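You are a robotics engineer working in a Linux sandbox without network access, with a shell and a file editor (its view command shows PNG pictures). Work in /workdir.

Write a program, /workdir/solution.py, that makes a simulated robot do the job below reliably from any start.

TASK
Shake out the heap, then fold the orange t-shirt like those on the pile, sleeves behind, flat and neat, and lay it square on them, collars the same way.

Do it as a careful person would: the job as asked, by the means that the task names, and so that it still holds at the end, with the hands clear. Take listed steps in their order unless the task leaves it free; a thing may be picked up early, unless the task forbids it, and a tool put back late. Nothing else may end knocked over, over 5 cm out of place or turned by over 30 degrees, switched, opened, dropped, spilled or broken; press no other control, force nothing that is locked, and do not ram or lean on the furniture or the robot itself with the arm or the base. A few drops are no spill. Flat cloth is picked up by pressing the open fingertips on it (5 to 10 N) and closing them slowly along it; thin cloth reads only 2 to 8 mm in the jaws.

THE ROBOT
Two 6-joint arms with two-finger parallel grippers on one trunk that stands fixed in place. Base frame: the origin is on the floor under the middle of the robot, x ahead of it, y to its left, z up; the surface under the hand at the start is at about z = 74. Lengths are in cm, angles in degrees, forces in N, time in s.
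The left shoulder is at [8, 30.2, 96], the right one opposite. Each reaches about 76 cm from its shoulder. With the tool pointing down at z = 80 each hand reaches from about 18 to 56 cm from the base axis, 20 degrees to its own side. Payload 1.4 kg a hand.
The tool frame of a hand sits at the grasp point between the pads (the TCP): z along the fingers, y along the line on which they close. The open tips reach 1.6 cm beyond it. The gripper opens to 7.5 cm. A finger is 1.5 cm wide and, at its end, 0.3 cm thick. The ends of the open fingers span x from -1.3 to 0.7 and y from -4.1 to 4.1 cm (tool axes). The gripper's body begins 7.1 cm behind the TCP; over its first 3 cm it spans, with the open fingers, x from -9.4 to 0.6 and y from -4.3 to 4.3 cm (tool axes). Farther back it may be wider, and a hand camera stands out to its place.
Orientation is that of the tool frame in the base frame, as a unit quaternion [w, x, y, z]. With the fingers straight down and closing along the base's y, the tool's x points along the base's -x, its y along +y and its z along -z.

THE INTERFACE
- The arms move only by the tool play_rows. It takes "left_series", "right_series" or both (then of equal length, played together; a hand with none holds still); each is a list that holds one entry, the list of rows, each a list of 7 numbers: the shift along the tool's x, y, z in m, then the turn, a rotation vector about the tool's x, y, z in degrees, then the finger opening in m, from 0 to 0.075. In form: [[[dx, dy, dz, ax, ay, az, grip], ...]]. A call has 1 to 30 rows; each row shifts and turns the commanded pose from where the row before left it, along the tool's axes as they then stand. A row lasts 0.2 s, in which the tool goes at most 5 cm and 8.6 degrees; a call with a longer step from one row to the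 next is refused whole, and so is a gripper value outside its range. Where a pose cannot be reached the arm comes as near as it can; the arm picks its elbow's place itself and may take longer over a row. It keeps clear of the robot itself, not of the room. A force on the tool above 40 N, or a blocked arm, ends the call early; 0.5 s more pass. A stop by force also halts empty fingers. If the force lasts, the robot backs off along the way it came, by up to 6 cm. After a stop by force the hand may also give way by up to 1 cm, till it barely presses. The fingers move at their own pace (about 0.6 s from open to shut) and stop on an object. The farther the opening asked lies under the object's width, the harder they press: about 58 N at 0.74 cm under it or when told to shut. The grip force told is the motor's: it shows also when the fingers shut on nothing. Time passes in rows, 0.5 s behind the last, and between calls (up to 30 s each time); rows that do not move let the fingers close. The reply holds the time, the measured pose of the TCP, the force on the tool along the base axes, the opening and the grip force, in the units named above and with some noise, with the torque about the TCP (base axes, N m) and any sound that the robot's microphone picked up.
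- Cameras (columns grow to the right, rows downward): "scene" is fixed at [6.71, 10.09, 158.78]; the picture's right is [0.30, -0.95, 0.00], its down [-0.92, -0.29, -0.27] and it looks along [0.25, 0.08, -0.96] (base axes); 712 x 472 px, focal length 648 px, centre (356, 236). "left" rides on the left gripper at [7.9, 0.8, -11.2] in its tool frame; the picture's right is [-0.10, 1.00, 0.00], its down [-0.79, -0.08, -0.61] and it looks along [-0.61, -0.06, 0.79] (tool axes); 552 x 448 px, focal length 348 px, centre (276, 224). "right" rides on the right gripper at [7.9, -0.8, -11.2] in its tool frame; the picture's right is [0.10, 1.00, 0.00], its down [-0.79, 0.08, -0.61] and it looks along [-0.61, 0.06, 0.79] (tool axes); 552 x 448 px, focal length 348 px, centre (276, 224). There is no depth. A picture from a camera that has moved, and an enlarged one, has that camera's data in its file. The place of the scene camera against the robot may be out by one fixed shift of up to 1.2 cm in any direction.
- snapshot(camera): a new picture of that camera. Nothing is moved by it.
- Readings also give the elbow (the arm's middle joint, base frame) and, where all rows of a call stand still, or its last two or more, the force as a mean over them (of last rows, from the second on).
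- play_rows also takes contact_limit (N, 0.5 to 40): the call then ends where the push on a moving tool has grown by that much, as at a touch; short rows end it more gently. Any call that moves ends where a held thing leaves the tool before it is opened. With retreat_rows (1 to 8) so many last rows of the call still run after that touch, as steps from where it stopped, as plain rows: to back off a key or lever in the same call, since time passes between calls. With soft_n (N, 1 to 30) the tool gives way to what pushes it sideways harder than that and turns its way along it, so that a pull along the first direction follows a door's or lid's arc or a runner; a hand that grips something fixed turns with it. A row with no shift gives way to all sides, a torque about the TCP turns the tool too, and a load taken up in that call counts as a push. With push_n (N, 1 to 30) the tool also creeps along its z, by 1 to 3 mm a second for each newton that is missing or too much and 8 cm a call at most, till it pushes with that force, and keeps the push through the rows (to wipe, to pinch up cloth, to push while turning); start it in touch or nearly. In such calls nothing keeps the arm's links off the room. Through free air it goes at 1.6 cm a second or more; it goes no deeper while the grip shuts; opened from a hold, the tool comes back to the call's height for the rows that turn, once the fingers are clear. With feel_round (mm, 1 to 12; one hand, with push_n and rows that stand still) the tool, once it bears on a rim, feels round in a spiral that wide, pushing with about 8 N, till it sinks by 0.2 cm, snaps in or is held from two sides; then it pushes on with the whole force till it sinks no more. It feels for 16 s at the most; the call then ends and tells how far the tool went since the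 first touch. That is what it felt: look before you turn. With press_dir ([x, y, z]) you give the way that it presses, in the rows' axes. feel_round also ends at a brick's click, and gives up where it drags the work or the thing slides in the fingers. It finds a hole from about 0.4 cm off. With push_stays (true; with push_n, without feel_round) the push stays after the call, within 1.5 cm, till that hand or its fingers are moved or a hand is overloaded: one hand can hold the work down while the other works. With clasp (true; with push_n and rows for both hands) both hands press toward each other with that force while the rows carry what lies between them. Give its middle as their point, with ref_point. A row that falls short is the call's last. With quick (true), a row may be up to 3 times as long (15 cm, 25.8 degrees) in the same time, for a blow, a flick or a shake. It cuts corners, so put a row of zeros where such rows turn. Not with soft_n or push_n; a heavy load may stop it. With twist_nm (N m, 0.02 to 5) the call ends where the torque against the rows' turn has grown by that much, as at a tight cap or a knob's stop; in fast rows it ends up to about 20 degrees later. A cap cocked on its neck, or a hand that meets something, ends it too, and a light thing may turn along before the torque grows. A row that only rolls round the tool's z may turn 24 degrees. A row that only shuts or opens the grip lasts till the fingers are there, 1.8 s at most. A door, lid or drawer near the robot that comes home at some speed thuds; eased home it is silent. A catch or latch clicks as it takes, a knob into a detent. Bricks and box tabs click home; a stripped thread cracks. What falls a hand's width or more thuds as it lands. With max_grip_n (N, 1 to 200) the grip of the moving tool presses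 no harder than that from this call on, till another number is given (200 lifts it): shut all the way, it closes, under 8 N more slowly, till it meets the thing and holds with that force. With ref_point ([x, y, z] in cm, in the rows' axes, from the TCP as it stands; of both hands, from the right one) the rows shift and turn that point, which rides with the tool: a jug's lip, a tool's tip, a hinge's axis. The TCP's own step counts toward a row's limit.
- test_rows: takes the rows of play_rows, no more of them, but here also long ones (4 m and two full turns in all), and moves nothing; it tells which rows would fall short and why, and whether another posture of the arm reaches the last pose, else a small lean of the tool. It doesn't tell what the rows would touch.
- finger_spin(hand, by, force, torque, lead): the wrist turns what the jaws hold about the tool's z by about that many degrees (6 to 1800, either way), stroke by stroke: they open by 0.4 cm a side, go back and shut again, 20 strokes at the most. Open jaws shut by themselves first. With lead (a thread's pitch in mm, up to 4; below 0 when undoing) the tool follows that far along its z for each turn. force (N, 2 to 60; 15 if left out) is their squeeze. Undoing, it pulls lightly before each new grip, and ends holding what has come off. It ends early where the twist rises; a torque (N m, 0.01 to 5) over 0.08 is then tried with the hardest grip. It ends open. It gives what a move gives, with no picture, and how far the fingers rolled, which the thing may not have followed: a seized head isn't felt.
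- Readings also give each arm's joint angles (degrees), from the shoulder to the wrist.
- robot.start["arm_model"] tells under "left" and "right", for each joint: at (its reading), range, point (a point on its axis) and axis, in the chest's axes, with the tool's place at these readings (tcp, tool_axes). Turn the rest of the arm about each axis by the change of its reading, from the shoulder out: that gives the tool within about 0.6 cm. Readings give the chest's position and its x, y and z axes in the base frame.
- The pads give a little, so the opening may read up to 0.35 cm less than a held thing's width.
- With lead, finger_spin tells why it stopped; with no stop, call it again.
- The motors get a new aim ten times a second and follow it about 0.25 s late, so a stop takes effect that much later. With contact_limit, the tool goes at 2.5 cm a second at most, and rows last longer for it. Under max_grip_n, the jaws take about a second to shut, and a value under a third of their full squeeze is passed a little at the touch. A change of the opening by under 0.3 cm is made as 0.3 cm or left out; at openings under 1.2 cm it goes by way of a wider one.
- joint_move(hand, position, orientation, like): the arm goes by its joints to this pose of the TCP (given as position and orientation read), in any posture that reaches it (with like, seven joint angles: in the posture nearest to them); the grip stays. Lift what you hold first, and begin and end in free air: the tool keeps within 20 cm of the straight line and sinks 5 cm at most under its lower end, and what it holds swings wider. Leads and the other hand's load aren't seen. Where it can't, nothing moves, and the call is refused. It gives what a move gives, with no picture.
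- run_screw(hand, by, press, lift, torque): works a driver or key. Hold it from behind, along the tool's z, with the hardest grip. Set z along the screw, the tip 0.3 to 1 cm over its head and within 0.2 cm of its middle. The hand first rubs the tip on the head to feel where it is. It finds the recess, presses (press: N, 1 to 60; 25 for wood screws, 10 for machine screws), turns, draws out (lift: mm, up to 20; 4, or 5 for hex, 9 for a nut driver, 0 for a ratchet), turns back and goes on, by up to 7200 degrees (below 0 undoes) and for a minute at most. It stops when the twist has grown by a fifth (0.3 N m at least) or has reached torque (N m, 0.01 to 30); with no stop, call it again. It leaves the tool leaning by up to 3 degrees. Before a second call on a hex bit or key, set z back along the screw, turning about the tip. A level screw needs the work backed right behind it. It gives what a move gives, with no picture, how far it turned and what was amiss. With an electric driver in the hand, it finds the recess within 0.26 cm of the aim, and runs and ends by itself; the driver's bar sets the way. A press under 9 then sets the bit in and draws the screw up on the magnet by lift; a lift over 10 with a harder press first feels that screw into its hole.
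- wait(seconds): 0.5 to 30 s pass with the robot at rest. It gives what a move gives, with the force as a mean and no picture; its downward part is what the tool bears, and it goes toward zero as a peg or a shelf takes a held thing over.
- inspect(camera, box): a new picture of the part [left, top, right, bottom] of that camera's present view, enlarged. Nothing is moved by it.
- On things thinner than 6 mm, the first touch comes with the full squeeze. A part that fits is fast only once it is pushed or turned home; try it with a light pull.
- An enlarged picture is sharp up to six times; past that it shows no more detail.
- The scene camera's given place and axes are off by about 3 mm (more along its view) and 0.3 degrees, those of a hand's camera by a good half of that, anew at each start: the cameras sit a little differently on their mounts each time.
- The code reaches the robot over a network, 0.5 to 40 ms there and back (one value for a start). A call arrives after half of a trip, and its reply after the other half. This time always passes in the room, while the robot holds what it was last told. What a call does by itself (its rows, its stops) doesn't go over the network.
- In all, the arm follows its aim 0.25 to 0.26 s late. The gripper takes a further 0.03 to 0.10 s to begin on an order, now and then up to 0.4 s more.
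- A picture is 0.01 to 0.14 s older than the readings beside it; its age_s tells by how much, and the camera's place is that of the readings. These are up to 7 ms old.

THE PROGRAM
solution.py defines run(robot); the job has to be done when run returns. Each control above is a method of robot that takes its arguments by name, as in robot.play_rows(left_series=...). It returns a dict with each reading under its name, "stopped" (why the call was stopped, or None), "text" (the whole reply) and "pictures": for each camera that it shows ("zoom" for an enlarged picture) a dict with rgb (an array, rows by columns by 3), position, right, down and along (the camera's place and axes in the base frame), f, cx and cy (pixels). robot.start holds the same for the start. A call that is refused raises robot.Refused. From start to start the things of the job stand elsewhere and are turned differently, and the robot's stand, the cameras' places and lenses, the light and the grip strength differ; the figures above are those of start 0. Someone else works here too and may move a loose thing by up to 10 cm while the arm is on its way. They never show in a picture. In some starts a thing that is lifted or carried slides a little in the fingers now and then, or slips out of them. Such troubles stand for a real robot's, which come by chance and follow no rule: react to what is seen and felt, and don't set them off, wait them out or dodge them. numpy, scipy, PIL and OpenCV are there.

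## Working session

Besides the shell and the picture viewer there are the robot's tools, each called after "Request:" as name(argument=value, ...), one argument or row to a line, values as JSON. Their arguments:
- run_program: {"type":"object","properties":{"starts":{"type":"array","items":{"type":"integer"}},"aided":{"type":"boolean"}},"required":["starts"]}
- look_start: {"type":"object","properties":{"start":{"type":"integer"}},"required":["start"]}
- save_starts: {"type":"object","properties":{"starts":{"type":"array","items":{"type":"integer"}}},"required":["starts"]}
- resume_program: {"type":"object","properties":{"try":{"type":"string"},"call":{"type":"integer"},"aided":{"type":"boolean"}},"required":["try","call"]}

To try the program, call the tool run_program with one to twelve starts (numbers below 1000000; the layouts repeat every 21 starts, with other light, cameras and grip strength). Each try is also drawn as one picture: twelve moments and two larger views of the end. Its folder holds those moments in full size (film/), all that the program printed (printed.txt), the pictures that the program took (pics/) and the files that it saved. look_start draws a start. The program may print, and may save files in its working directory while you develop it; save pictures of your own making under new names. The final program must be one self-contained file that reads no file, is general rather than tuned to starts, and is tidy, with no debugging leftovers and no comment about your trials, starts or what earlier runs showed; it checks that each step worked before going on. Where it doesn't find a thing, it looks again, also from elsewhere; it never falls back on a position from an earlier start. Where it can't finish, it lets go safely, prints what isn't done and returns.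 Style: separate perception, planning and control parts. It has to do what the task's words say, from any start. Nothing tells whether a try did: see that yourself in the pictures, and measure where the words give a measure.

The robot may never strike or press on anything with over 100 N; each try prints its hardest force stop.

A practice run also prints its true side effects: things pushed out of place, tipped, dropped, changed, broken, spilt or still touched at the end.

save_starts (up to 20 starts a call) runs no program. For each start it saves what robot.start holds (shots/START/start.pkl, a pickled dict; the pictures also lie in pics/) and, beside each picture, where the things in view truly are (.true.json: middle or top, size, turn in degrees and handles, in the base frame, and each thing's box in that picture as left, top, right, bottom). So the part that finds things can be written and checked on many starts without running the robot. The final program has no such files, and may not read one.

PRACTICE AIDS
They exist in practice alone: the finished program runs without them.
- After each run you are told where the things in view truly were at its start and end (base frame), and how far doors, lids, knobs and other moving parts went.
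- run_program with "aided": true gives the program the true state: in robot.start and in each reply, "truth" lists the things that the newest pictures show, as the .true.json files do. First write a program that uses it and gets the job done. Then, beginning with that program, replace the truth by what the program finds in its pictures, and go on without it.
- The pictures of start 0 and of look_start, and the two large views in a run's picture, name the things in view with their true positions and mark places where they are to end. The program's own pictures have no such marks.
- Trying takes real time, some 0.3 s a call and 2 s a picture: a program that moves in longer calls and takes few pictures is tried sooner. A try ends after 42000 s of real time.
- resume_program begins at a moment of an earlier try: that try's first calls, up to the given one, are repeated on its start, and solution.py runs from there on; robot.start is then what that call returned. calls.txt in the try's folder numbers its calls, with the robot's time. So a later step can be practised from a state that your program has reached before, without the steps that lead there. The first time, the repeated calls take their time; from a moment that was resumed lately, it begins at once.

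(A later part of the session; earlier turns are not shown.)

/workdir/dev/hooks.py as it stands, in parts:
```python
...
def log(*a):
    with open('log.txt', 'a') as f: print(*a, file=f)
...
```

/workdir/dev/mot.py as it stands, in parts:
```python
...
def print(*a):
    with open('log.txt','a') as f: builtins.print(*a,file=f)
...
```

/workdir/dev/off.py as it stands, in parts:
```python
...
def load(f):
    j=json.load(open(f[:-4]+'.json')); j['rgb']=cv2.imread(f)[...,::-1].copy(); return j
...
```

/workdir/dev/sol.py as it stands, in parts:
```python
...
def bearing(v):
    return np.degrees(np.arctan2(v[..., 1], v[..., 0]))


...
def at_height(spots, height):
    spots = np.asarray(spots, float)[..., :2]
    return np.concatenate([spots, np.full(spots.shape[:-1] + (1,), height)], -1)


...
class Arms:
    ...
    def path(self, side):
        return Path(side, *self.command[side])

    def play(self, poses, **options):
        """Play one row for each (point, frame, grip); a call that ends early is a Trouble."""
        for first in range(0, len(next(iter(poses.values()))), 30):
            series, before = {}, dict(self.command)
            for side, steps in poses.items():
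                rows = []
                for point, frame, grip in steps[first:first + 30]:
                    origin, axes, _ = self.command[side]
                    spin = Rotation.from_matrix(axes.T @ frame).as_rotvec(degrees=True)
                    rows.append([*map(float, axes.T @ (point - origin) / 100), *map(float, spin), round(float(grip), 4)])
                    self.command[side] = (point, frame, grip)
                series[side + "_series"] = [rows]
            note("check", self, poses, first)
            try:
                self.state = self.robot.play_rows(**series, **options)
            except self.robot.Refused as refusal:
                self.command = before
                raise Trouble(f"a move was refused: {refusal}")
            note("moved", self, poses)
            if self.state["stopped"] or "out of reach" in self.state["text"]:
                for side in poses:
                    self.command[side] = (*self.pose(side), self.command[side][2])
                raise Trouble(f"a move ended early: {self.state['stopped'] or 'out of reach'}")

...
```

Request:
run_program(
  starts=[63,64,65,66,67,68,69,70,71,72,73,74],
  aided=true,
)

```text
start 63: the program ran to its end; ended at 270 s after 156 calls; force stops 0; side effects: promo tee is still touched; picture: runs/041_start63/film.png
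truly, at the start (base frame, cm): orange t-shirt middle [32.4, 16.4, 78.6], its own corners (two of the hem, then the upper outer ends) [[42.2, 12.1, 74.2], [39.0, 14.0, 74.1], [42.0, 20.3, 77.0], [41.9, 18.9, 74.4]], the middle of its top edge [26.6, 18.5, 81.9], 12% lying open
truly, at the end (base frame, cm): orange t-shirt middle [31.0, 15.2, 113.0], its own corners (two of the hem, then the upper outer ends) [[24.9, 24.7, 99.3], [30.6, 42.1, 133.2], [35.1, 27.6, 83.5], [29.2, -8.2, 135.6]], the middle of its top edge [33.1, -4.6, 100.6], 16% lying open
truly, parts that move: left curtain slides from 0 (shut) to 806 (open) mm: 644.6 at the start, 644.6 to 644.6 on the way, 644.6 at the end

start 64: the program ran to its end; ended at 271 s after 156 calls; force stops 0; side effects: promo tee is still touched; picture: runs/041_start64/film.png
truly, at the start (base frame, cm): orange t-shirt middle [32.4, 16.4, 78.6], its own corners (two of the hem, then the upper outer ends) [[42.2, 12.1, 74.2], [39.0, 14.0, 74.1], [42.0, 20.3, 77.0], [41.9, 18.9, 74.4]], the middle of its top edge [26.6, 18.5, 81.9], 12% lying open; folded orange t-shirt middle [45.9, -33.7, 77.9], turned -79.0 degrees; folded orange t-shirt middle [45.2, -33.2, 76.0], turned -82.0 degrees
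truly, at the end (base frame, cm): orange t-shirt middle [40.3, 23.5, 94.1], its own corners (two of the hem, then the upper outer ends) [[47.9, 28.8, 127.5], [27.5, 11.6, 123.0], [32.3, 4.1, 75.5], [44.8, 39.4, 74.2]], the middle of its top edge [39.7, 19.9, 75.0], 14% lying open
truly, parts that move: left curtain slides from 0 (shut) to 806 (open) mm: 644.6 at the start, 644.6 to 644.6 on the way, 644.6 at the end

start 65: the program ran to its end; ended at 188 s after 124 calls; force stops 0; side effects: promo tee is still touched; picture: runs/041_start65/film.png
truly, at the start (base frame, cm): orange t-shirt middle [32.4, 16.4, 78.6], its own corners (two of the hem, then the upper outer ends) [[42.2, 12.1, 74.2], [39.0, 14.0, 74.1], [42.0, 20.3, 77.0], [41.9, 18.9, 74.4]], the middle of its top edge [26.6, 18.5, 81.9], 12% lying open; folded orange t-shirt middle [50.0, -36.1, 77.9], turned -95.0 degrees; folded orange t-shirt middle [49.5, -35.5, 76.0], turned -98.0 degrees; shirt board middle [49.9, -35.9, 74.5], turned -96.0 degrees
truly, at the end (base frame, cm): orange t-shirt middle [41.4, 20.8, 75.3], its own corners (two of the hem, then the upper outer ends) [[24.2, -1.5, 76.1], [38.2, 4.5, 75.4], [74.5, 33.4, 75.5], [29.4, 36.2, 74.5]], the middle of its top edge [39.2, 44.5, 74.2], 48% lying open; folded orange t-shirt middle [49.5, -35.5, 76.0], turned -98.0 degrees; shirt board middle [49.9, -35.9, 74.5], turned -96.0 degrees; folded orange t-shirt middle [50.0, -36.1, 77.9], turned -95.0 degrees
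truly, parts that move: left curtain slides from 0 (shut) to 806 (open) mm: 644.6 at the start, 644.6 to 644.6 on the way, 644.6 at the end

start 66: the program ran to its end; ended at 270 s after 164 calls; force stops 0; side effects: promo tee is still touched; picture: runs/041_start66/film.png
truly, at the start (base frame, cm): orange t-shirt middle [31.4, 23.5, 78.1], its own corners (two of the hem, then the upper outer ends) [[21.9, 22.2, 74.9], [32.3, 25.7, 74.1], [22.8, 12.8, 74.8], [23.9, 29.9, 74.1]], the middle of its top edge [42.0, 20.0, 74.4], 12% lying open
truly, at the end (base frame, cm): orange t-shirt middle [32.3, 21.6, 125.1], its own corners (two of the hem, then the upper outer ends) [[26.4, 14.0, 119.2], [29.9, -1.9, 130.4], [34.4, 33.5, 113.8], [27.9, 31.4, 120.8]], the middle of its top edge [34.2, 39.3, 121.0], 12% lying open
truly, parts that move: left curtain slides from 0 (shut) to 806 (open) mm: 644.6 at the start, 644.6 to 644.6 on the way, 644.6 at the end

start 67: the program ran to its end; ended at 146 s after 82 calls; force stops 0; side effects: promo tee is still touched; picture: runs/041_start67/film.png
truly, at the start (base frame, cm): orange t-shirt middle [32.4, 16.3, 78.6], its own corners (two of the hem, then the upper outer ends) [[42.2, 12.1, 74.2], [39.0, 14.0, 74.1], [42.0, 20.3, 77.0], [41.9, 18.9, 74.4]], the middle of its top edge [26.6, 18.4, 81.9], 12% lying open
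truly, at the end (base frame, cm): orange t-shirt middle [42.4, 14.1, 76.2], its own corners (two of the hem, then the upper outer ends) [[22.5, -0.6, 74.2], [51.7, 2.7, 74.8], [55.9, 24.2, 74.1], [26.2, 5.8, 74.1]], the middle of its top edge [42.2, 29.7, 74.2], 26% lying open; folded orange t-shirt middle [47.0, -35.6, 76.0], turned -107.0 degrees; shirt board middle [47.4, -36.1, 74.5], turned -106.0 degrees; folded orange t-shirt middle [47.5, -36.3, 77.9], turned -104.0 degrees
truly, parts that move: left curtain slides from 0 (shut) to 806 (open) mm: 644.6 at the start, 644.6 to 644.6 on the way, 644.6 at the end

start 68: the program ran to its end; ended at 270 s after 161 calls; force stops 0; side effects: promo tee is still touched; picture: runs/041_start68/film.png
truly, at the start (base frame, cm): orange t-shirt middle [27.6, 20.5, 78.1], its own corners (two of the hem, then the upper outer ends) [[37.1, 21.8, 74.9], [26.8, 18.3, 74.1], [36.3, 31.2, 74.8], [35.2, 14.1, 74.1]], the middle of its top edge [17.0, 23.9, 74.4], 12% lying open
truly, at the end (base frame, cm): orange t-shirt middle [32.1, 18.0, 123.3], its own corners (two of the hem, then the upper outer ends) [[33.0, 14.5, 114.3], [29.8, -5.6, 138.1], [39.2, 22.2, 98.8], [29.6, 38.0, 128.5]], the middle of its top edge [31.5, 39.2, 116.1], 11% lying open
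truly, parts that move: left curtain slides from 0 (shut) to 806 (open) mm: 644.6 at the start, 644.6 to 644.6 on the way, 644.6 at the end

start 69: the program ran to its end; ended at 189 s after 103 calls; force stops 0; side effects: promo tee is still touched; picture: runs/041_start69/film.png
truly, at the start (base frame, cm): orange t-shirt middle [31.4, 18.5, 78.1], its own corners (two of the hem, then the upper outer ends) [[21.9, 17.2, 74.9], [32.3, 20.7, 74.1], [22.7, 7.8, 74.8], [23.9, 24.9, 74.1]], the middle of its top edge [42.0, 15.0, 74.4], 12% lying open
truly, at the end (base frame, cm): orange t-shirt middle [32.6, 14.5, 76.2], its own corners (two of the hem, then the upper outer ends) [[51.7, 35.7, 75.1], [23.9, 34.9, 75.7], [27.5, 25.3, 75.7], [25.2, 5.2, 75.0]], the middle of its top edge [25.6, -4.9, 76.8], 27% lying open; folded orange t-shirt middle [50.5, -34.5, 76.0], turned -101.0 degrees; shirt board middle [50.9, -34.8, 74.5], turned -100.0 degrees; folded orange t-shirt middle [51.0, -35.1, 77.9], turned -98.0 degrees
truly, parts that move: left curtain slides from 0 (shut) to 806 (open) mm: 644.6 at the start, 644.6 to 644.6 on the way, 644.6 at the end

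start 70: the program ran to its end; ended at 166 s after 93 calls; force stops 0; side effects: promo tee is still touched; picture: runs/041_start70/film.png
truly, at the start (base frame, cm): orange t-shirt middle [27.6, 20.5, 78.1], its own corners (two of the hem, then the upper outer ends) [[37.1, 21.8, 74.9], [26.8, 18.3, 74.1], [36.3, 31.2, 74.8], [35.2, 14.1, 74.1]], the middle of its top edge [17.0, 23.9, 74.4], 12% lying open; folded orange t-shirt middle [40.9, -32.3, 77.9], turned -88.0 degrees; folded orange t-shirt middle [40.3, -31.7, 76.0], turned -91.0 degrees; shirt board middle [40.8, -32.0, 74.5], turned -89.0 degrees
truly, at the end (base frame, cm): orange t-shirt middle [53.3, 14.5, 74.6], its own corners (two of the hem, then the upper outer ends) [[21.7, -1.7, 74.6], [18.8, 38.2, 74.6], [75.6, 41.1, 75.4], [68.5, -8.9, 74.9]], the middle of its top edge [83.2, 12.0, 74.2], 84% lying open; folded orange t-shirt middle [40.3, -31.7, 76.0], turned -91.0 degrees; shirt board middle [40.8, -32.0, 74.5], turned -89.0 degrees; folded orange t-shirt middle [40.9, -32.3, 77.9], turned -88.0 degrees
truly, parts that move: left curtain slides from 0 (shut) to 806 (open) mm: 644.6 at the start, 644.6 to 644.6 on the way, 644.6 at the end

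start 71: the program ran to its end; ended at 272 s after 161 calls; force stops 0; side effects: promo tee is still touched; picture: runs/041_start71/film.png
truly, at the start (base frame, cm): orange t-shirt middle [27.6, 20.5, 78.1], its own corners (two of the hem, then the upper outer ends) [[37.1, 21.8, 74.9], [26.8, 18.3, 74.1], [36.3, 31.2, 74.8], [35.2, 14.1, 74.1]], the middle of its top edge [17.0, 23.9, 74.4], 12% lying open; folded orange t-shirt middle [42.7, -32.8, 77.9], turned -85.0 degrees; folded orange t-shirt middle [42.1, -32.3, 76.0], turned -88.0 degrees
truly, at the end (base frame, cm): orange t-shirt middle [61.3, 13.2, 76.0], its own corners (two of the hem, then the upper outer ends) [[67.1, 15.3, 78.7], [68.6, -10.9, 74.2], [69.8, 37.4, 74.9], [38.1, 2.6, 74.1]], the middle of its top edge [49.8, 37.1, 74.2], 41% lying open; folded orange t-shirt middle [42.7, -32.8, 77.9], turned -85.0 degrees; folded orange t-shirt middle [42.1, -32.3, 76.0], turned -88.0 degrees; shirt board middle [42.6, -32.6, 74.5], turned -86.0 degrees; left curtain middle [92.3, -12.4, 117.4], slid to 64.46 (shut 0.0, open 80.6)
truly, parts that move: left curtain slides from 0 (shut) to 806 (open) mm: 644.6 at the start, 644.6 to 644.6 on the way, 644.6 at the end

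start 72: the program ran to its end; ended at 230 s after 132 calls; force stops 0; side effects: promo tee is still touched; picture: runs/041_start72/film.png
truly, at the start (base frame, cm): orange t-shirt middle [31.6, 17.6, 78.6], its own corners (two of the hem, then the upper outer ends) [[21.8, 21.9, 74.2], [25.0, 20.0, 74.1], [22.0, 13.7, 77.0], [22.1, 15.0, 74.4]], the middle of its top edge [37.4, 15.5, 81.9], 12% lying open
truly, at the end (base frame, cm): orange t-shirt middle [50.4, 17.0, 74.5], its own corners (two of the hem, then the upper outer ends) [[64.9, -10.0, 75.7], [22.1, -7.5, 74.9], [26.8, 38.0, 75.3], [84.2, 24.1, 74.1]], the middle of its top edge [56.2, 41.0, 74.2], 82% lying open; folded orange t-shirt middle [49.0, -34.7, 76.0], turned -111.0 degrees; shirt board middle [49.4, -35.1, 74.5], turned -110.0 degrees; folded orange t-shirt middle [49.4, -35.4, 77.9], turned -109.0 degrees
truly, parts that move: left curtain slides from 0 (shut) to 806 (open) mm: 644.6 at the start, 644.6 to 644.6 on the way, 644.6 at the end

start 73: the program ran to its end; ended at 138 s after 86 calls; force stops 0; side effects: none; picture: runs/041_start73/film.png
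truly, at the start (base frame, cm): orange t-shirt middle [37.6, 20.5, 78.1], its own corners (two of the hem, then the upper outer ends) [[47.1, 21.8, 74.9], [36.8, 18.3, 74.1], [46.3, 31.2, 74.8], [45.2, 14.1, 74.1]], the middle of its top edge [27.0, 23.9, 74.4], 12% lying open; folded orange t-shirt middle [58.8, -26.4, 77.9], turned -70.0 degrees; folded orange t-shirt middle [58.1, -26.1, 76.0], turned -72.0 degrees; shirt board middle [58.6, -26.3, 74.5], turned -71.0 degrees
truly, at the end (base frame, cm): orange t-shirt middle [47.6, 24.3, 74.7], its own corners (two of the hem, then the upper outer ends) [[73.1, 35.1, 75.4], [42.2, 1.5, 74.1], [40.8, 1.0, 76.4], [69.3, 38.5, 74.7]], the middle of its top edge [61.7, 11.4, 74.2], 50% lying open
truly, parts that move: left curtain slides from 0 (shut) to 806 (open) mm: 644.6 at the start, 644.6 to 644.6 on the way, 644.6 at the end

start 74: the program ran to its end; ended at 314 s after 181 calls; force stops 0; side effects: none; picture: runs/041_start74/film.png
truly, at the start (base frame, cm): orange t-shirt middle [32.4, 16.4, 78.6], its own corners (two of the hem, then the upper outer ends) [[42.2, 12.1, 74.2], [39.0, 14.0, 74.1], [42.0, 20.3, 77.0], [41.9, 18.9, 74.4]], the middle of its top edge [26.6, 18.5, 81.9], 12% lying open; folded orange t-shirt middle [43.7, -33.4, 77.9], turned -98.0 degrees; folded orange t-shirt middle [43.2, -32.8, 76.0], turned -101.0 degrees; shirt board middle [43.6, -33.2, 74.5], turned -99.0 degrees
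truly, at the end (base frame, cm): orange t-shirt middle [39.5, -33.1, 80.0], its own corners (two of the hem, then the upper outer ends) [[56.0, -25.6, 79.1], [45.5, -47.4, 79.3], [44.8, -33.9, 79.2], [46.4, -27.2, 79.1]], the middle of its top edge [57.4, -34.4, 79.1], 32% lying open; folded orange t-shirt middle [41.7, -32.5, 77.9], turned -97.0 degrees; folded orange t-shirt middle [41.2, -31.8, 76.0], turned -99.0 degrees; shirt board middle [41.6, -32.2, 74.5], turned -98.0 degrees
truly, parts that move: left curtain slides from 0 (shut) to 806 (open) mm: 644.6 at the start, 644.6 to 644.6 on the way, 644.6 at the end
```

```bash
cd /workdir && cat > dev/brief.py <<'E'
"python3 dev/brief.py RUNPREFIX [starts] : the gist of logs"
import sys,glob,re
for d in sorted(glob.glob(f'/workdir/runs/{sys.argv[1]}_start*'),key=lambda d:int(d.split('start')[1])):
    if sys.argv[2:] and d.split('start')[1] not in sys.argv[2:]: continue
    out=[]; t=''; seen=set()
    for l in open(d+'/log.txt'):
        m=re.search(r' t=([\d.]+)',l)
        if l.startswith('#'):
            if m: t=m.group(1).split('.')[0]
            if 'whip<fling' in l: out.append(f'FLING@{t}')
            if 'carry<turn_round' in l and not out[-1].startswith('TURN'): out.append(f'TURN@{t}')
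            if 'whip<shake' in l: out.append('shake')
            continue
        w=l.split()
        if not w: continue
        l=' '.join(w).replace('array','').replace('np.float64','')
        if w[0]=='taut': out.append(f'S{float(w[2]):.0f}')
        elif w[0]=='landed': out.append(f'l{float(w[1]):.0f}')
        elif w[0]=='hem': out.append('hem-' if w[1]=='None' else f'HEM{w[-1]}')
        elif w[0]=='hover': out.append(''.join(x.upper() for x in w if x in 'lr'))
        elif w[0] in('spread','half','TROUBLE','TIME','CRASH','push','LOCAL','packet') and w[1]!='cost': out.append(f'\n    @{t} '+l[:230].replace('a move ended early: ','')+';')
        elif w[0]=='WARN' and l[:30] not in seen: seen.add(l[:30]); out.append('['+l[5:70]+']')
        elif 'Error' in l: out.append(l)
    print('==',d.split('start')[1],' '.join(out))
E
python3 dev/brief.py 041
```

```text
== 63 R shake L shake R S66 l10 R S70 l0 hem- L S69 l1 hem- L shake R S66 l4 L S58 l4 hem- L S68 l10 L S56 l6 L S60 l20 l6 R S54 l-6 l-5 R 
    @270 TIME UP;
== 64 R shake L shake R S80 l-4 R S68 l0 HEM0.74 LR S37 
    @96 TROUBLE hem out of reach; shake R S73 l5 
    @127 TROUBLE hem out of reach; shake L S70 l9 L S56 
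    @171 TROUBLE hem out of reach; shake R S67 l7 R S61 l7 hem- L S47 FLING@248 
    @258 spread (21.0,12.0,-10.6) None None; LR TURN@267 
    @270 TIME UP;
== 65 R shake L shake R S69 l0 hem- L S56 l3 hem- L S70 l4 hem- L S54 l4 L S68 l10 hem- L S49 FLING@175 
    @182 spread (26.3,21.1,16.5) None None; LR 
    @187 TROUBLE out of reach;
== 66 R shake L shake R S70 l4 hem- L S55 l-1 hem- L S66 l8 hem- L S53 l11 hem- L S61 l24 l8 hem- L L S59 l33 l20 hem- L S64 l23 l13 hem- L S50 l35 l12 L 
    @270 TIME UP;
== 67 R shake L shake R S80 l-2 L S70 l-1 HEM0.34 LR S44 FLING@109 
    @120 spread (23.3,16.0,5.0) 46.8 None; LR TURN@129 LR [reach press_and_close<pinch<turn_round left [25.7 1.3 73.3] 7 -3.] 
    @145 TROUBLE out of reach;
== 68 R shake L shake R S67 l13 L S48 FLING@83 
    @95 spread (21.9,10.0,-1.8) None None; LR TURN@103 LR S49 FLING@135 
    @147 spread (20.6,16.1,4.0) None None; LR shake R S69 l9 hem- L S56 l2 L S59 l16 l0 hem- L S51 l12 L 
    @270 TIME UP;
== 69 R shake L 
    @25 TROUBLE hem out of reach; R shake L shake R S61 l12 hem- L S57 l11 L S58 l28 l4 hem- L S55 l28 l4 L S49 FLING@173 
    @183 spread (28.0,22.2,20.1) None None; LR 
    @188 TROUBLE out of reach;
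== 70 R shake L shake R S66 l28 l17 hem- L S65 l21 l6 hem- L shake R S70 l7 hem- L S46 FLING@155 
    @161 spread (21.8,16.7,-4.9) 44.54 None; LR 
    @166 TROUBLE out of reach;
== 71 R shake L shake R S67 l3 hem- L S66 l0 hem- L shake R S72 l2 hem- L S67 l2 HEM0.68 LR S37 l-1 hem- L S67 l15 l6 hem- L shake R S66 l1 hem- L S57 l5 hem- L 
    @271 TIME UP;
== 72 R shake L shake R S69 l19 l8 L S56 l5 R S64 l4 R S61 l6 R S62 l9 R S57 l8 R S61 l32 l12 L S49 FLING@214 
    @224 spread (31.9,23.6,-26.1) None None; LR 
    @229 TROUBLE out of reach;
== 73 R shake L shake R S70 l11 hem- L S54 l5 HEM0.42 LR S44 FLING@103 
    @115 spread (24.8,15.3,-0.3) 45.81 [47.4 0.1]; LR 
    @138 half (33.2,32.3,-40.0) 35.81 40.79 -40.49 [15.7 2.8]; 
    @138 TROUBLE the fold across is not neat;
== 74 R shake L shake R S72 l-3 hem- L S69 l-0 HEM0.4 LR S42 FLING@100 
    @108 spread (22.3,15.5,2.0) 46.11 None; LR TURN@117 LR S39 FLING@150 
    @159 spread (21.1,13.0,11.6) None [35.6 3.3]; LR S45 FLING@177 
    @185 spread (21.2,14.7,1.3) 46.33 [41.9 -0.4]; LR 
    @206 half (33.8,34.3,-37.2) 36.01 47.91 -36.75 [16.3 -0.1]; 
    @209 push [-16. -15.5 0. 1. 21. ] (48.1,-21.9,-40.2) 0.0; 
    @234 half (33.8,34.3,-37.2) 36.03 47.95 -36.7 [16.3 -0.1]; LR 
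    @249 LOCAL hang0 own [[14.4, -5.9], [7.2, -6.5], [1.7, -10.2], [2.5, 4.1], [16.9, -5.2]] box [[18.8, -5.1], [18.3, -2.5], [-14.5, -0.6], [-18.0, -9.0]] 0.11 123.9; 
    @255 LOCAL laid0 own [[14.1, 4.7], [6.8, -14.8], [2.4, -1.2], [3.0, 4.7], [16.4, -0.0]] box [[13.6, -15.2], [15.0, 13.6], [-17.7, 11.3], [-18.5, -14.6]] 0.3 83.8; 
    @260 LOCAL hang1 own [[16.0, -0.6], [7.9, -0.9], [2.2, -3.1], [4.6, 4.5], [17.8, -0.2]] box [[18.8, -0.2], [19.3, 1.5], [-14.6, 2.7], [-17.3, -3.7]] 0.09 126.8; 
    @267 LOCAL laid1 own [[15.0, 3.9], [6.9, -14.3], [2.9, -1.1], [3.5, 4.1], [16.8, -0.2]] box [[14.0, -14.7], [15.8, 13.3], [-16.7, 11.6], [-18.3, -14.8]] 0.3 83.4; 
    @272 LOCAL hang2 own [[16.6, 2.3], [7.7, 2.1], [2.4, 0.4], [4.8, 5.8], [17.8, 3.2]] box [[19.6, 3.4], [19.4, 5.2], [-16.8, 0.7], [-17.4, -1.3]] 0.07 126.4; 
    @278 LOCAL laid2 own [[14.1, 8.5], [6.8, -14.5], [4.0, -1.1], [4.8, 5.6], [16.5, -0.1]] box [[15.3, -12.8], [14.0, 16.1], [-17.8, 11.7], [-18.2, -14.7]] 0.31 83.3; 
    @283 LOCAL free own [[14.1, 8.5], [6.6, -14.4], [4.0, -1.1], [4.8, 5.6], [16.6, 0.1]] box [[14.6, -15.6], [14.0, 16.1], [-17.9, 11.9], [-17.9, -15.7]] 0.33 83.2; 
    @287 push [-16. 15.5 0. -1. 19. ] (42.0,-31.4,-7.7) 1.63; 
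    @314 LOCAL end own [[13.4, 8.6], [5.6, -14.3], [3.2, -1.0], [4.0, 5.8], [15.8, 0.0]] box [[13.6, -15.6], [13.3, 16.0], [-18.5, 12.2], [-18.9, -15.3]] 0.32 83.2;
```

```bash
cd /workdir && rm -f tmp/m.png && python3 dev/sheet.py lay_away 041_start63 041_start65 041_start66 041_start71 && for s in 64 65 67 69 70 72; do echo == $s; grep -B3 -E "TROUBLE" runs/041_start$s/log.txt | cut -c1-330 | grep -v ' see ' | head -8; done
```

```text
== 64
#55 [carry<lay_away<take_lowest] 34s t=96.1 | l [ 26.3  33.9 143.3] e[-0.1 -0.  -1. ] 2d F[ 3 -3  2] g0.34 | r [ 27.9  -1.8 142.3] e[ 1.4 -0.  -1.8] 7d F[5 0 2] g0.34
    ! right hand out of reach, approached as far as the arm can: row 5 (row 5: the arm would meet the robot's body; short by 1.5 cm and 6.0 degrees)
    ! the right forearm leant on something, up to 9 N
   TROUBLE hem a move ended early: out of reach
--
   front 27.0
#74 [let_go<take_lowest<find_hem] 32s t=127.9 | l [69.5 52.  84.7] e[ 1.6  0.3 -6.1] 2d F[ 0  0 -3] g3.01
    ! left hand out of reach, approached as far as the arm can: row 3 (row 3: the arm is stretched; short by 2.8 cm and 1.0 degrees)
== 65
   hover l [25.2 38.6] c87 r [22.8 -6.9] c87
#124 [press_and_close<pinch<take_hem] 26s t=187.6 | l [25.4 37.8 75.9] e[ 1.  -0.1  0.9] 1d F[ 2  1 14] g4.52 | r [22.9 -6.8 76.1] e[0.6 1.6 1.7] 4d F[ 0  0 11] g4.47
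    ! right hand out of reach, approached as far as the arm can: row 5 (row 5: the arm would meet the robot's body; short by 0.5 cm and 1.0 degrees)
TROUBLE a move ended early: out of reach
== 67
WARN reach press_and_close<pinch<turn_round left [25.7  1.3 73.3] 7 -3.8
#82 [press_and_close<pinch<turn_round] 49s t=145.6 | l [26.6 -0.7 76. ] e[ 0.9 -2.   2.2] 5d F[ 1 -1 10] g4.51 | r [50.5 -1.  76.3] e[2.9 2.6 4.6] 9d F[ 2  1 13] g4.53
    ! left hand out of reach, approached as far as the arm can: row 5 (row 5: the arm would meet the robot's body; short by 0.6 cm and 1.0 degrees)
TROUBLE a move ended early: out of reach
== 69
   hover l [25.5 12.2] c-70
#16 [press_and_close<pinch<take_tip] 39s t=25.8 | l [25.  12.3 75.9] e[ 0.9 -1.5  1.2] 4d F[ 0 -1  7] g4.54
    ! left hand out of reach, approached as far as the arm can: row 5 (row 5: the arm would meet the robot's body; short by 0.7 cm and 1.0 degrees)
   TROUBLE hem a move ended early: out of reach
--
#103 [press_and_close<pinch<take_hem] 30s t=188.8 | l [25.7 39.4 76.1] e[0.5 1.5 1. ] 4d F[ 1  0 12] g4.51 | r [23.8 -9.5 76. ] e[0.8 1.1 1.5] 3d F[ 1 -1 12] g4.51
    ! left hand out of reach, approached as far as the arm can: row 5 (row 5: the arm would meet the robot's body; short by 0.5 cm and 1.0 degrees)
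    ! right hand out of reach, approached as far as the arm can: row 5 (row 5: the arm would meet the robot's body; short by 0.3 cm and 0.0 degrees)
== 70
   hover l [21.8 38.1] c93 r [24.2 -4.4] c93
#93 [press_and_close<pinch<take_hem] 30s t=166.0 | l [21.7 37.7 75.8] e[0.5 0.2 0.7] 1d F[ 1  0 15] g4.53 | r [24.3 -4.6 76. ] e[0.7 1.5 1.8] 3d F[ 1  2 10] g4.49
    ! right hand out of reach, approached as far as the arm can: row 5 (row 5: the arm would meet the robot's body; short by 0.5 cm and 1.0 degrees)
TROUBLE a move ended early: out of reach
== 72
   hover l [26.4 31.9] c86 r [23.4 -7.2] c86
#132 [press_and_close<pinch<take_hem] 22s t=229.7 | l [26.3 31.5 75.8] e[ 0.8 -0.2  0.8] 1d F[ 2 -2 13] g4.45 | r [23.6 -7.6 76. ] e[0.8 1.1 1.6] 3d F[ 2  0 12] g4.48
    ! right hand out of reach, approached as far as the arm can: row 5 (row 5: the arm would meet the robot's body; short by 0.7 cm and 1.0 degrees)
TROUBLE a move ended early: out of reach
```

View /workdir/tmp/m.png

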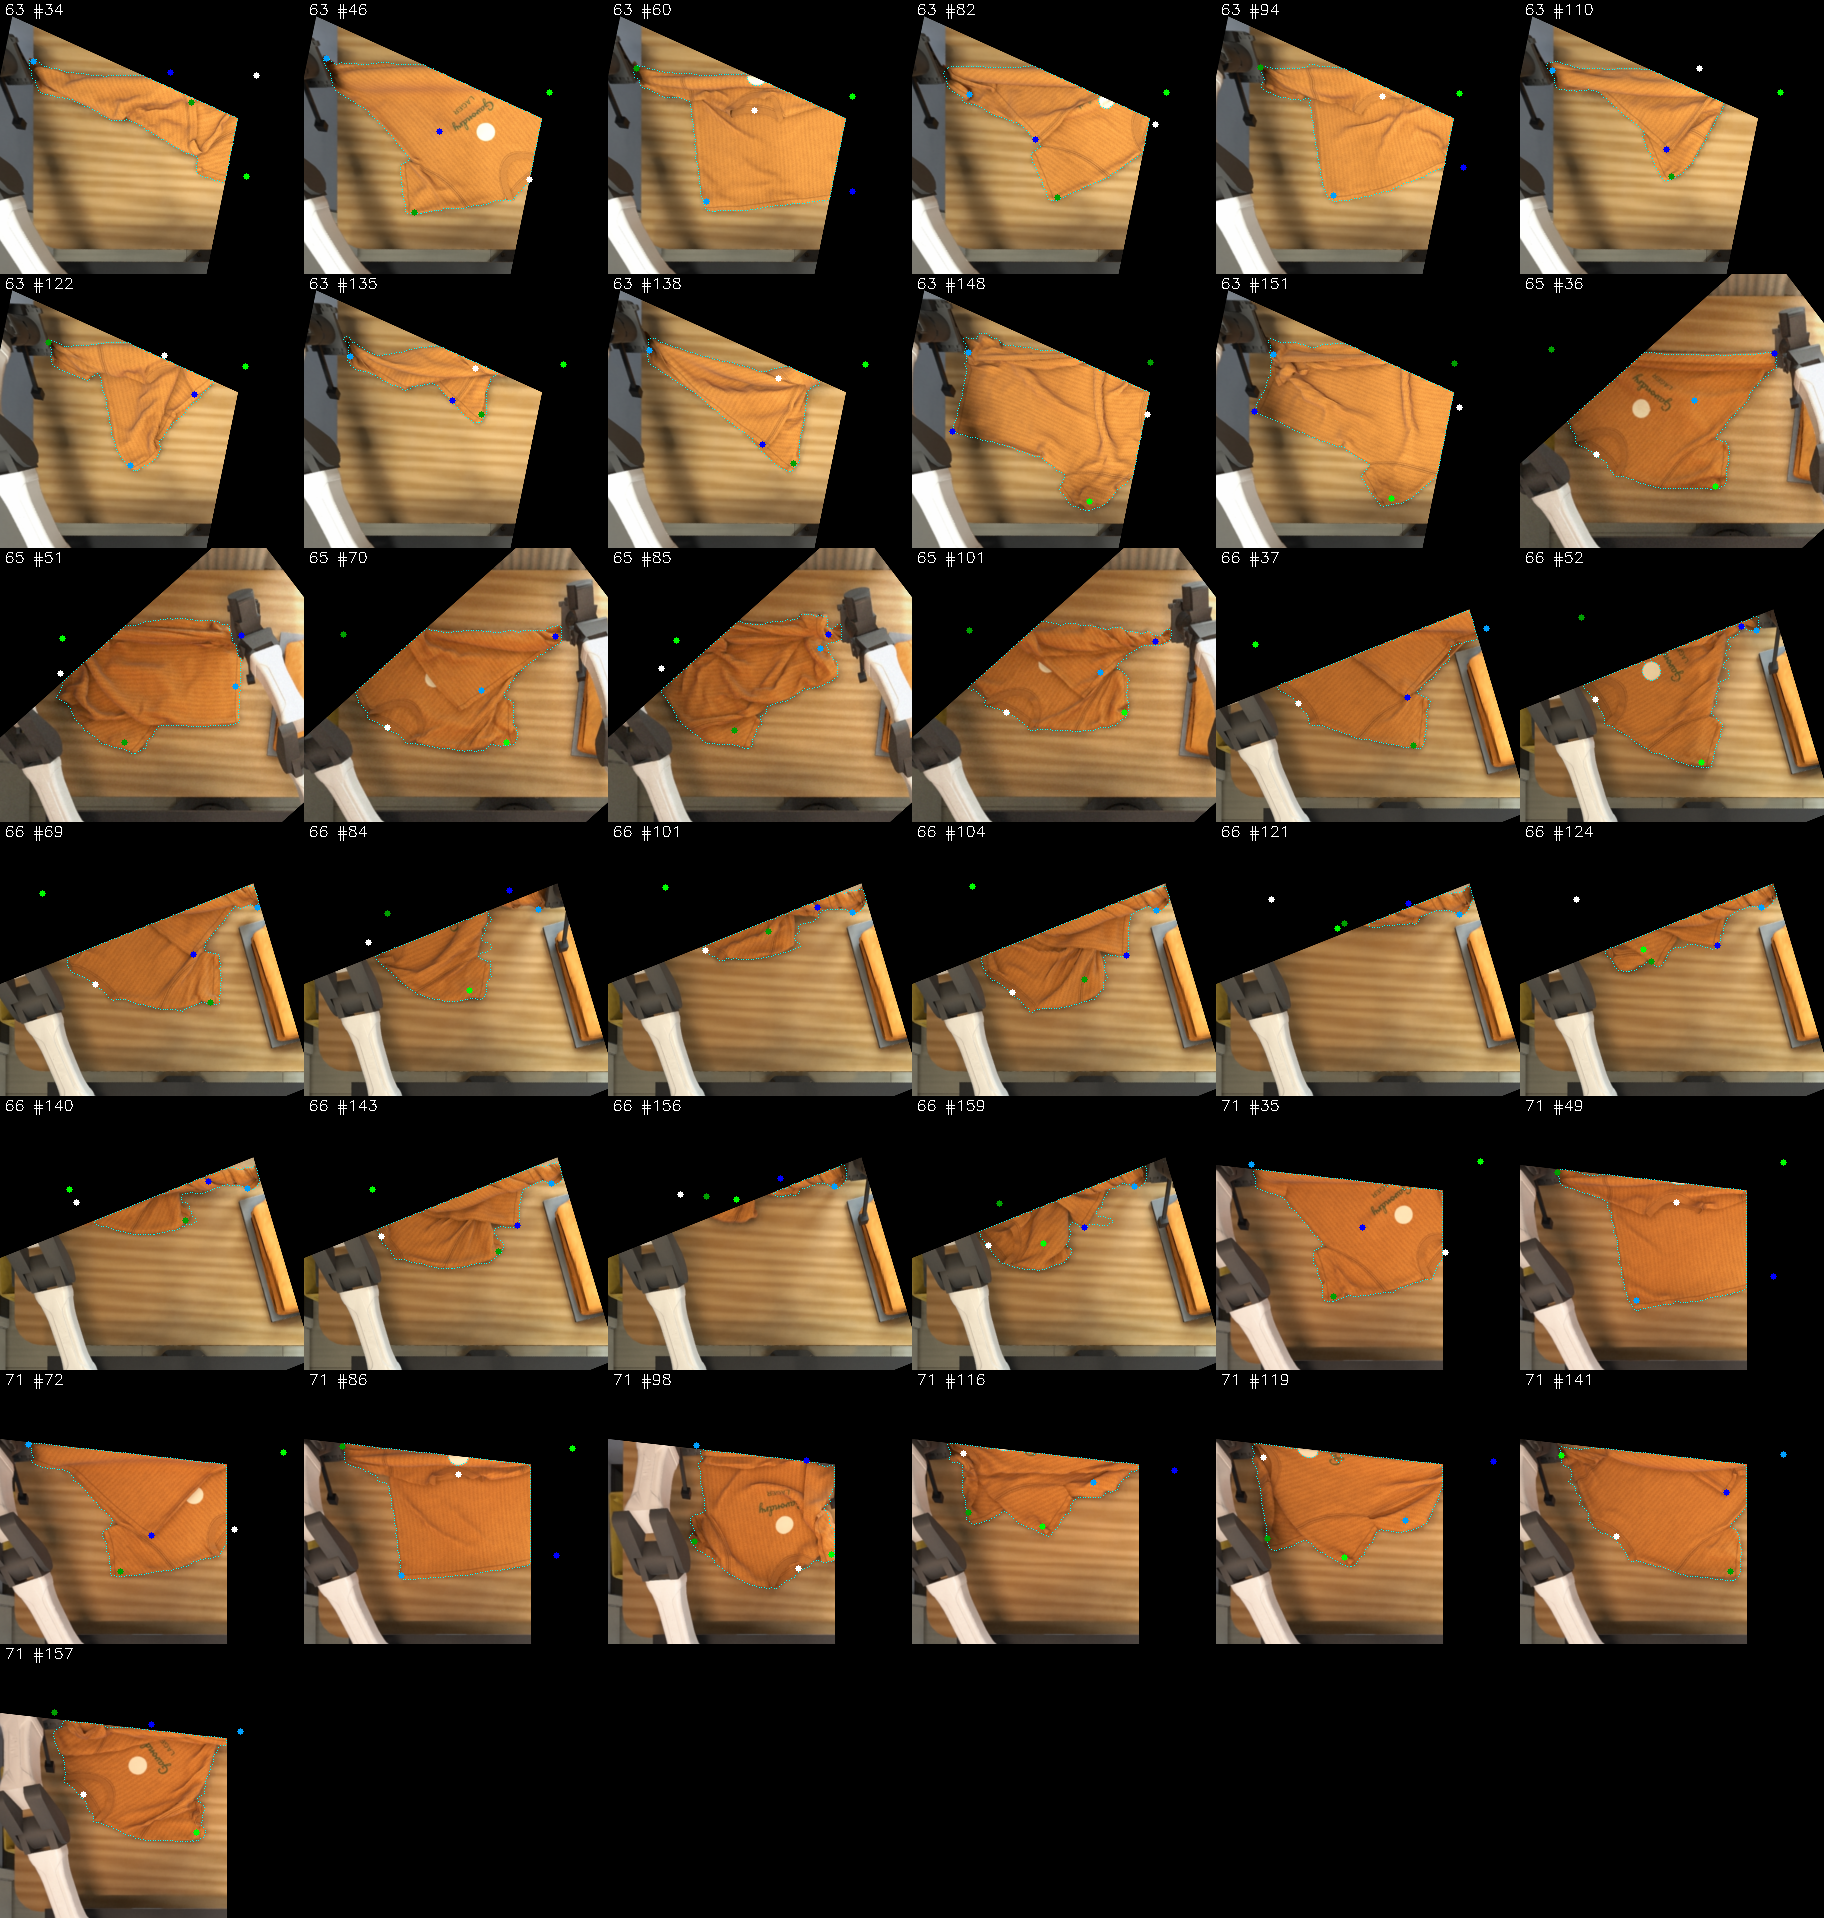

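```bash
cd /workdir && rm -f tmp/m.png && python3 dev/sheet.py lay_away 041_start64 041_start67 041_start68 041_start69 041_start70 041_start72 041_start73 041_start74 && python3 -c "
import cv2; im=cv2.imread('/workdir/tmp/m.png'); cv2.imwrite('/workdir/tmp/m.png',cv2.resize(im,None,fx=.85,fy=.85,interpolation=cv2.INTER_AREA))"
```

```text
(no output)
```

View /workdir/tmp/m.png

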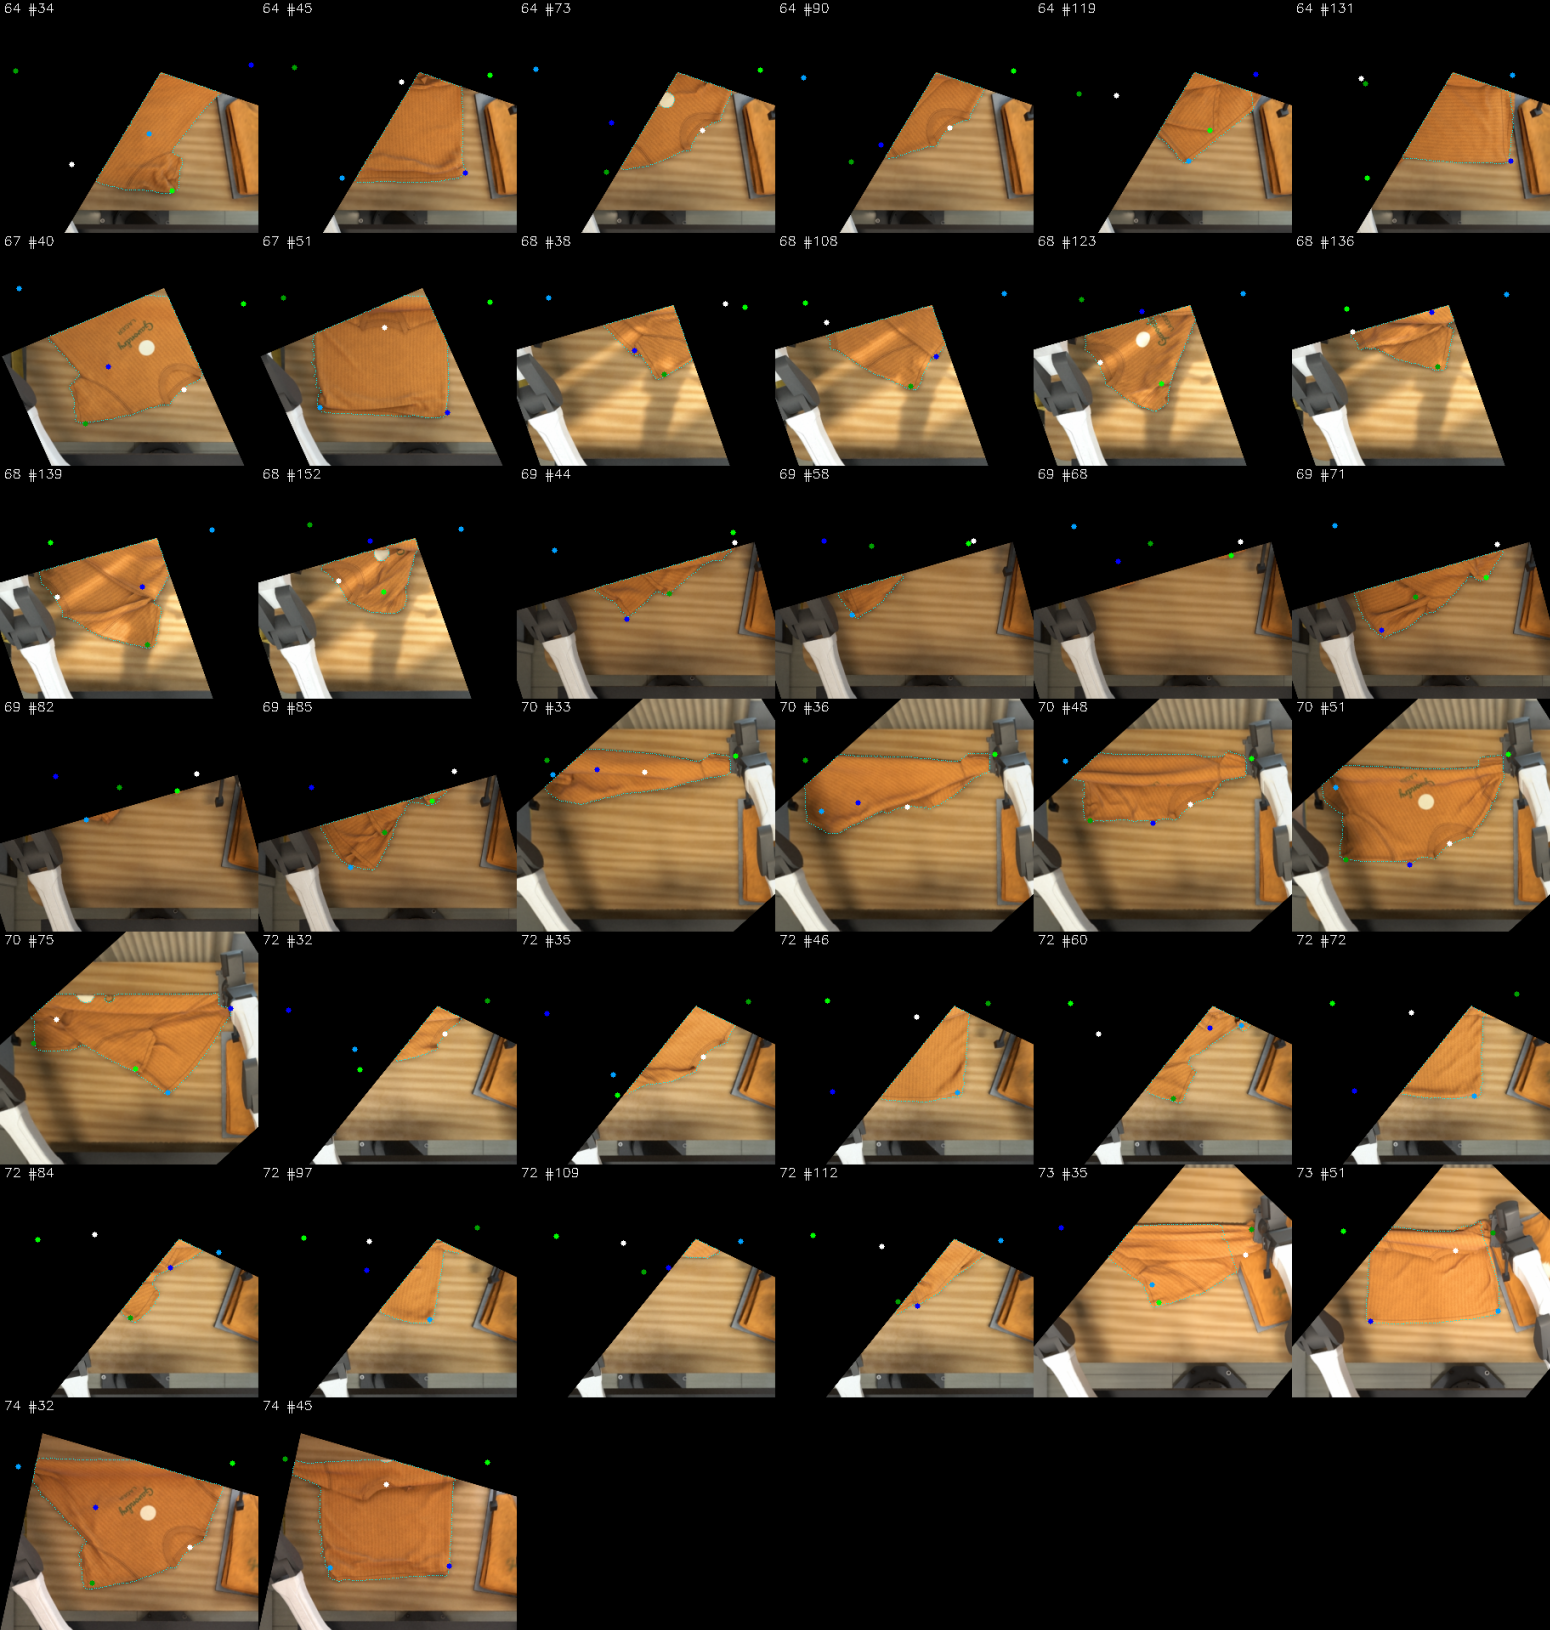

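```bash
cd /workdir
rm -f tmp/m.png; python3 - <<'E'
import sys; sys.path.insert(0,'/workdir/dev')
from off import *
cams={}
for f in glob.glob('/workdir/shots/*/pics/*scene.json')+glob.glob('/workdir/runs/*/pics/00[0-2]_scene.json'):
    if 'true' in f: continue
    s=int(f.split('/')[3].split('start')[-1]); cams[s]=json.load(open(f))
print(len(cams),sorted(cams))
G=np.stack(np.meshgrid(np.arange(80,15,-5.),np.arange(55,-56,-5.),indexing='ij'),-1); P=at_height(G,74); tot=0
for s,c in sorted(cams.items()):
    A=np.array([c['right'],c['down'],c['along']]); l=(P-c['position'])@A.T; px=np.array([c['cx'],c['cy']])+c['f']*l[...,:2]/l[...,2:]
    tot=tot+((px>0)&(px<2*np.array([c['cx'],c['cy']]))).all(-1)
    aim=np.array(c['position'])+A[2]*(74-c['position'][2])/A[2][2]
    if s>=42: print(s,np.round(c['position']),'aim',aim[:2].round(),'f',round(c['f']),c['cx'],c['cy'],'roll',round(bearing(A[0])+90))
print('    ',' '.join('%3d'%y for y in G[0,:,1]))
for x,row in zip(G[:,0,0],tot): print('%3d '%x,' '.join('%3d'%(100*v/len(cams)) for v in row))
E
```

```text
65 [0, 1, 2, 3, 4, 5, 6, 7, 8, 9, 10, 11, 12, 13, 14, 15, 16, 17, 18, 19, 20, 21, 22, 23, 24, 25, 26, 27, 28, 29, 30, 31, 32, 33, 34, 35, 36, 37, 38, 39, 40, 42, 43, 45, 47, 48, 49, 51, 53, 55, 58, 60, 61, 63, 64, 65, 66, 67, 68, 69, 70, 71, 72, 73, 74]
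42 [ 16. -11. 175.] aim [38.  4.] f 648 356.0 236.0 roll 33
43 [ 11.  -5. 193.] aim [29. 18.] f 648 356.0 236.0 roll 52
45 [ 17.  13. 176.] aim [34.  6.] f 648 356.0 236.0 roll -22
47 [  7.  19. 159.] aim [26. 14.] f 648 356.0 236.0 roll -16
48 [ 23.  17. 177.] aim [26.  2.] f 433 356.0 236.0 roll -82
49 [  5.   2. 173.] aim [26.  4.] f 648 356.0 236.0 roll 5
51 [ 16.  14. 160.] aim [22. 15.] f 648 356.0 236.0 roll 6
53 [ 13.  10. 162.] aim [27. 18.] f 646 356.0 236.0 roll 30
55 [  5.   7. 174.] aim [30.  7.] f 648 356.0 236.0 roll -1
58 [ 19.  12. 176.] aim [31.  7.] f 648 356.0 236.0 roll -21
60 [  9.   6. 174.] aim [29.  5.] f 648 356.0 236.0 roll -2
61 [ 12.  -6. 176.] aim [38.  7.] f 648 356.0 236.0 roll 27
63 [ 17.  -8. 156.] aim [24. 29.] f 648 356.0 236.0 roll 79
64 [ 35.  30. 157.] aim [17.  0.] f 648 356.0 236.0 roll 239
65 [ 23.  -4. 177.] aim [34.  6.] f 648 356.0 236.0 roll 42
66 [ 14.  14. 159.] aim [27. 20.] f 648 356.0 236.0 roll 22
67 [ 22.   9. 160.] aim [20. 13.] f 648 356.0 236.0 roll 114
68 [ 19.  11. 161.] aim [16. 20.] f 648 356.0 236.0 roll 109
69 [ 20.  13. 160.] aim [24. 15.] f 648 356.0 236.0 roll 16
70 [ 15. -13. 177.] aim [40.  9.] f 648 356.0 236.0 roll 42
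71 [ 18.   9. 162.] aim [18. 26.] f 610 356.0 236.0 roll 90
72 [ 41.  31. 156.] aim [16.  1.] f 648 356.0 236.0 roll 231
73 [ 25.  -2. 176.] aim [34.  8.] f 648 356.0 236.0 roll 50
74 [ 16.   7. 173.] aim [29.  3.] f 648 356.0 236.0 roll -16
      55  50  45  40  35  30  25  20  15  10   5   0  -5 -10 -15 -20 -25 -30 -35 -40 -45 -50 -55
 80   18  23  29  29  27  26  32  36  35  36  35  36  36  35  30  30  26  24  13  10   7   7   6
 75   24  32  35  36  35  43  44  43  46  44  49  47  49  49  44  40  32  32  23  18  10   9   6
 70   32  40  46  49  53  58  64  63  69  69  67  63  60  56  56  50  47  43  36  26  18  15   9
 65   44  52  53  60  64  75  81  84  86  86  84  81  78  73  70  64  56  49  44  38  23  20  15
 60   56  60  66  81  86  87  90  92  93  95  98  95  90  84  84  80  72  63  52  44  38  20  15
 55   66  76  84  90  90  90  92  95  95  96 100  98  95  90  90  86  78  72  60  50  47  30  13
 50   80  86  92  93  93  95  95  96  98 100 100 100  95  90  90  89  83  73  61  58  49  41  18
 45   89  92  92  93  93  95  95  96 100 100 100 100  95  92  89  89  86  78  60  60  55  43  24
 40   90  92  92  92  93  95  96 100 100 100 100 100  96  92  89  87  87  76  61  61  46  40  24
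 35   89  92  92  92  92  95 100 100 100 100 100 100  98  90  89  87  86  81  61  58  44  38  26
 30   89  90  92  92  92  93  98 100 100 100 100 100  96  90  90  87  84  81  60  46  43  36  23
 25   89  89  90  92  93  96  96  98 100 100 100 100  95  90  89  84  84  81  52  43  40  29  16
 20   87  89  90  90  93  96  96  96  98  98 100 100  95  92  86  86  81  70  49  38  38  27  16
```

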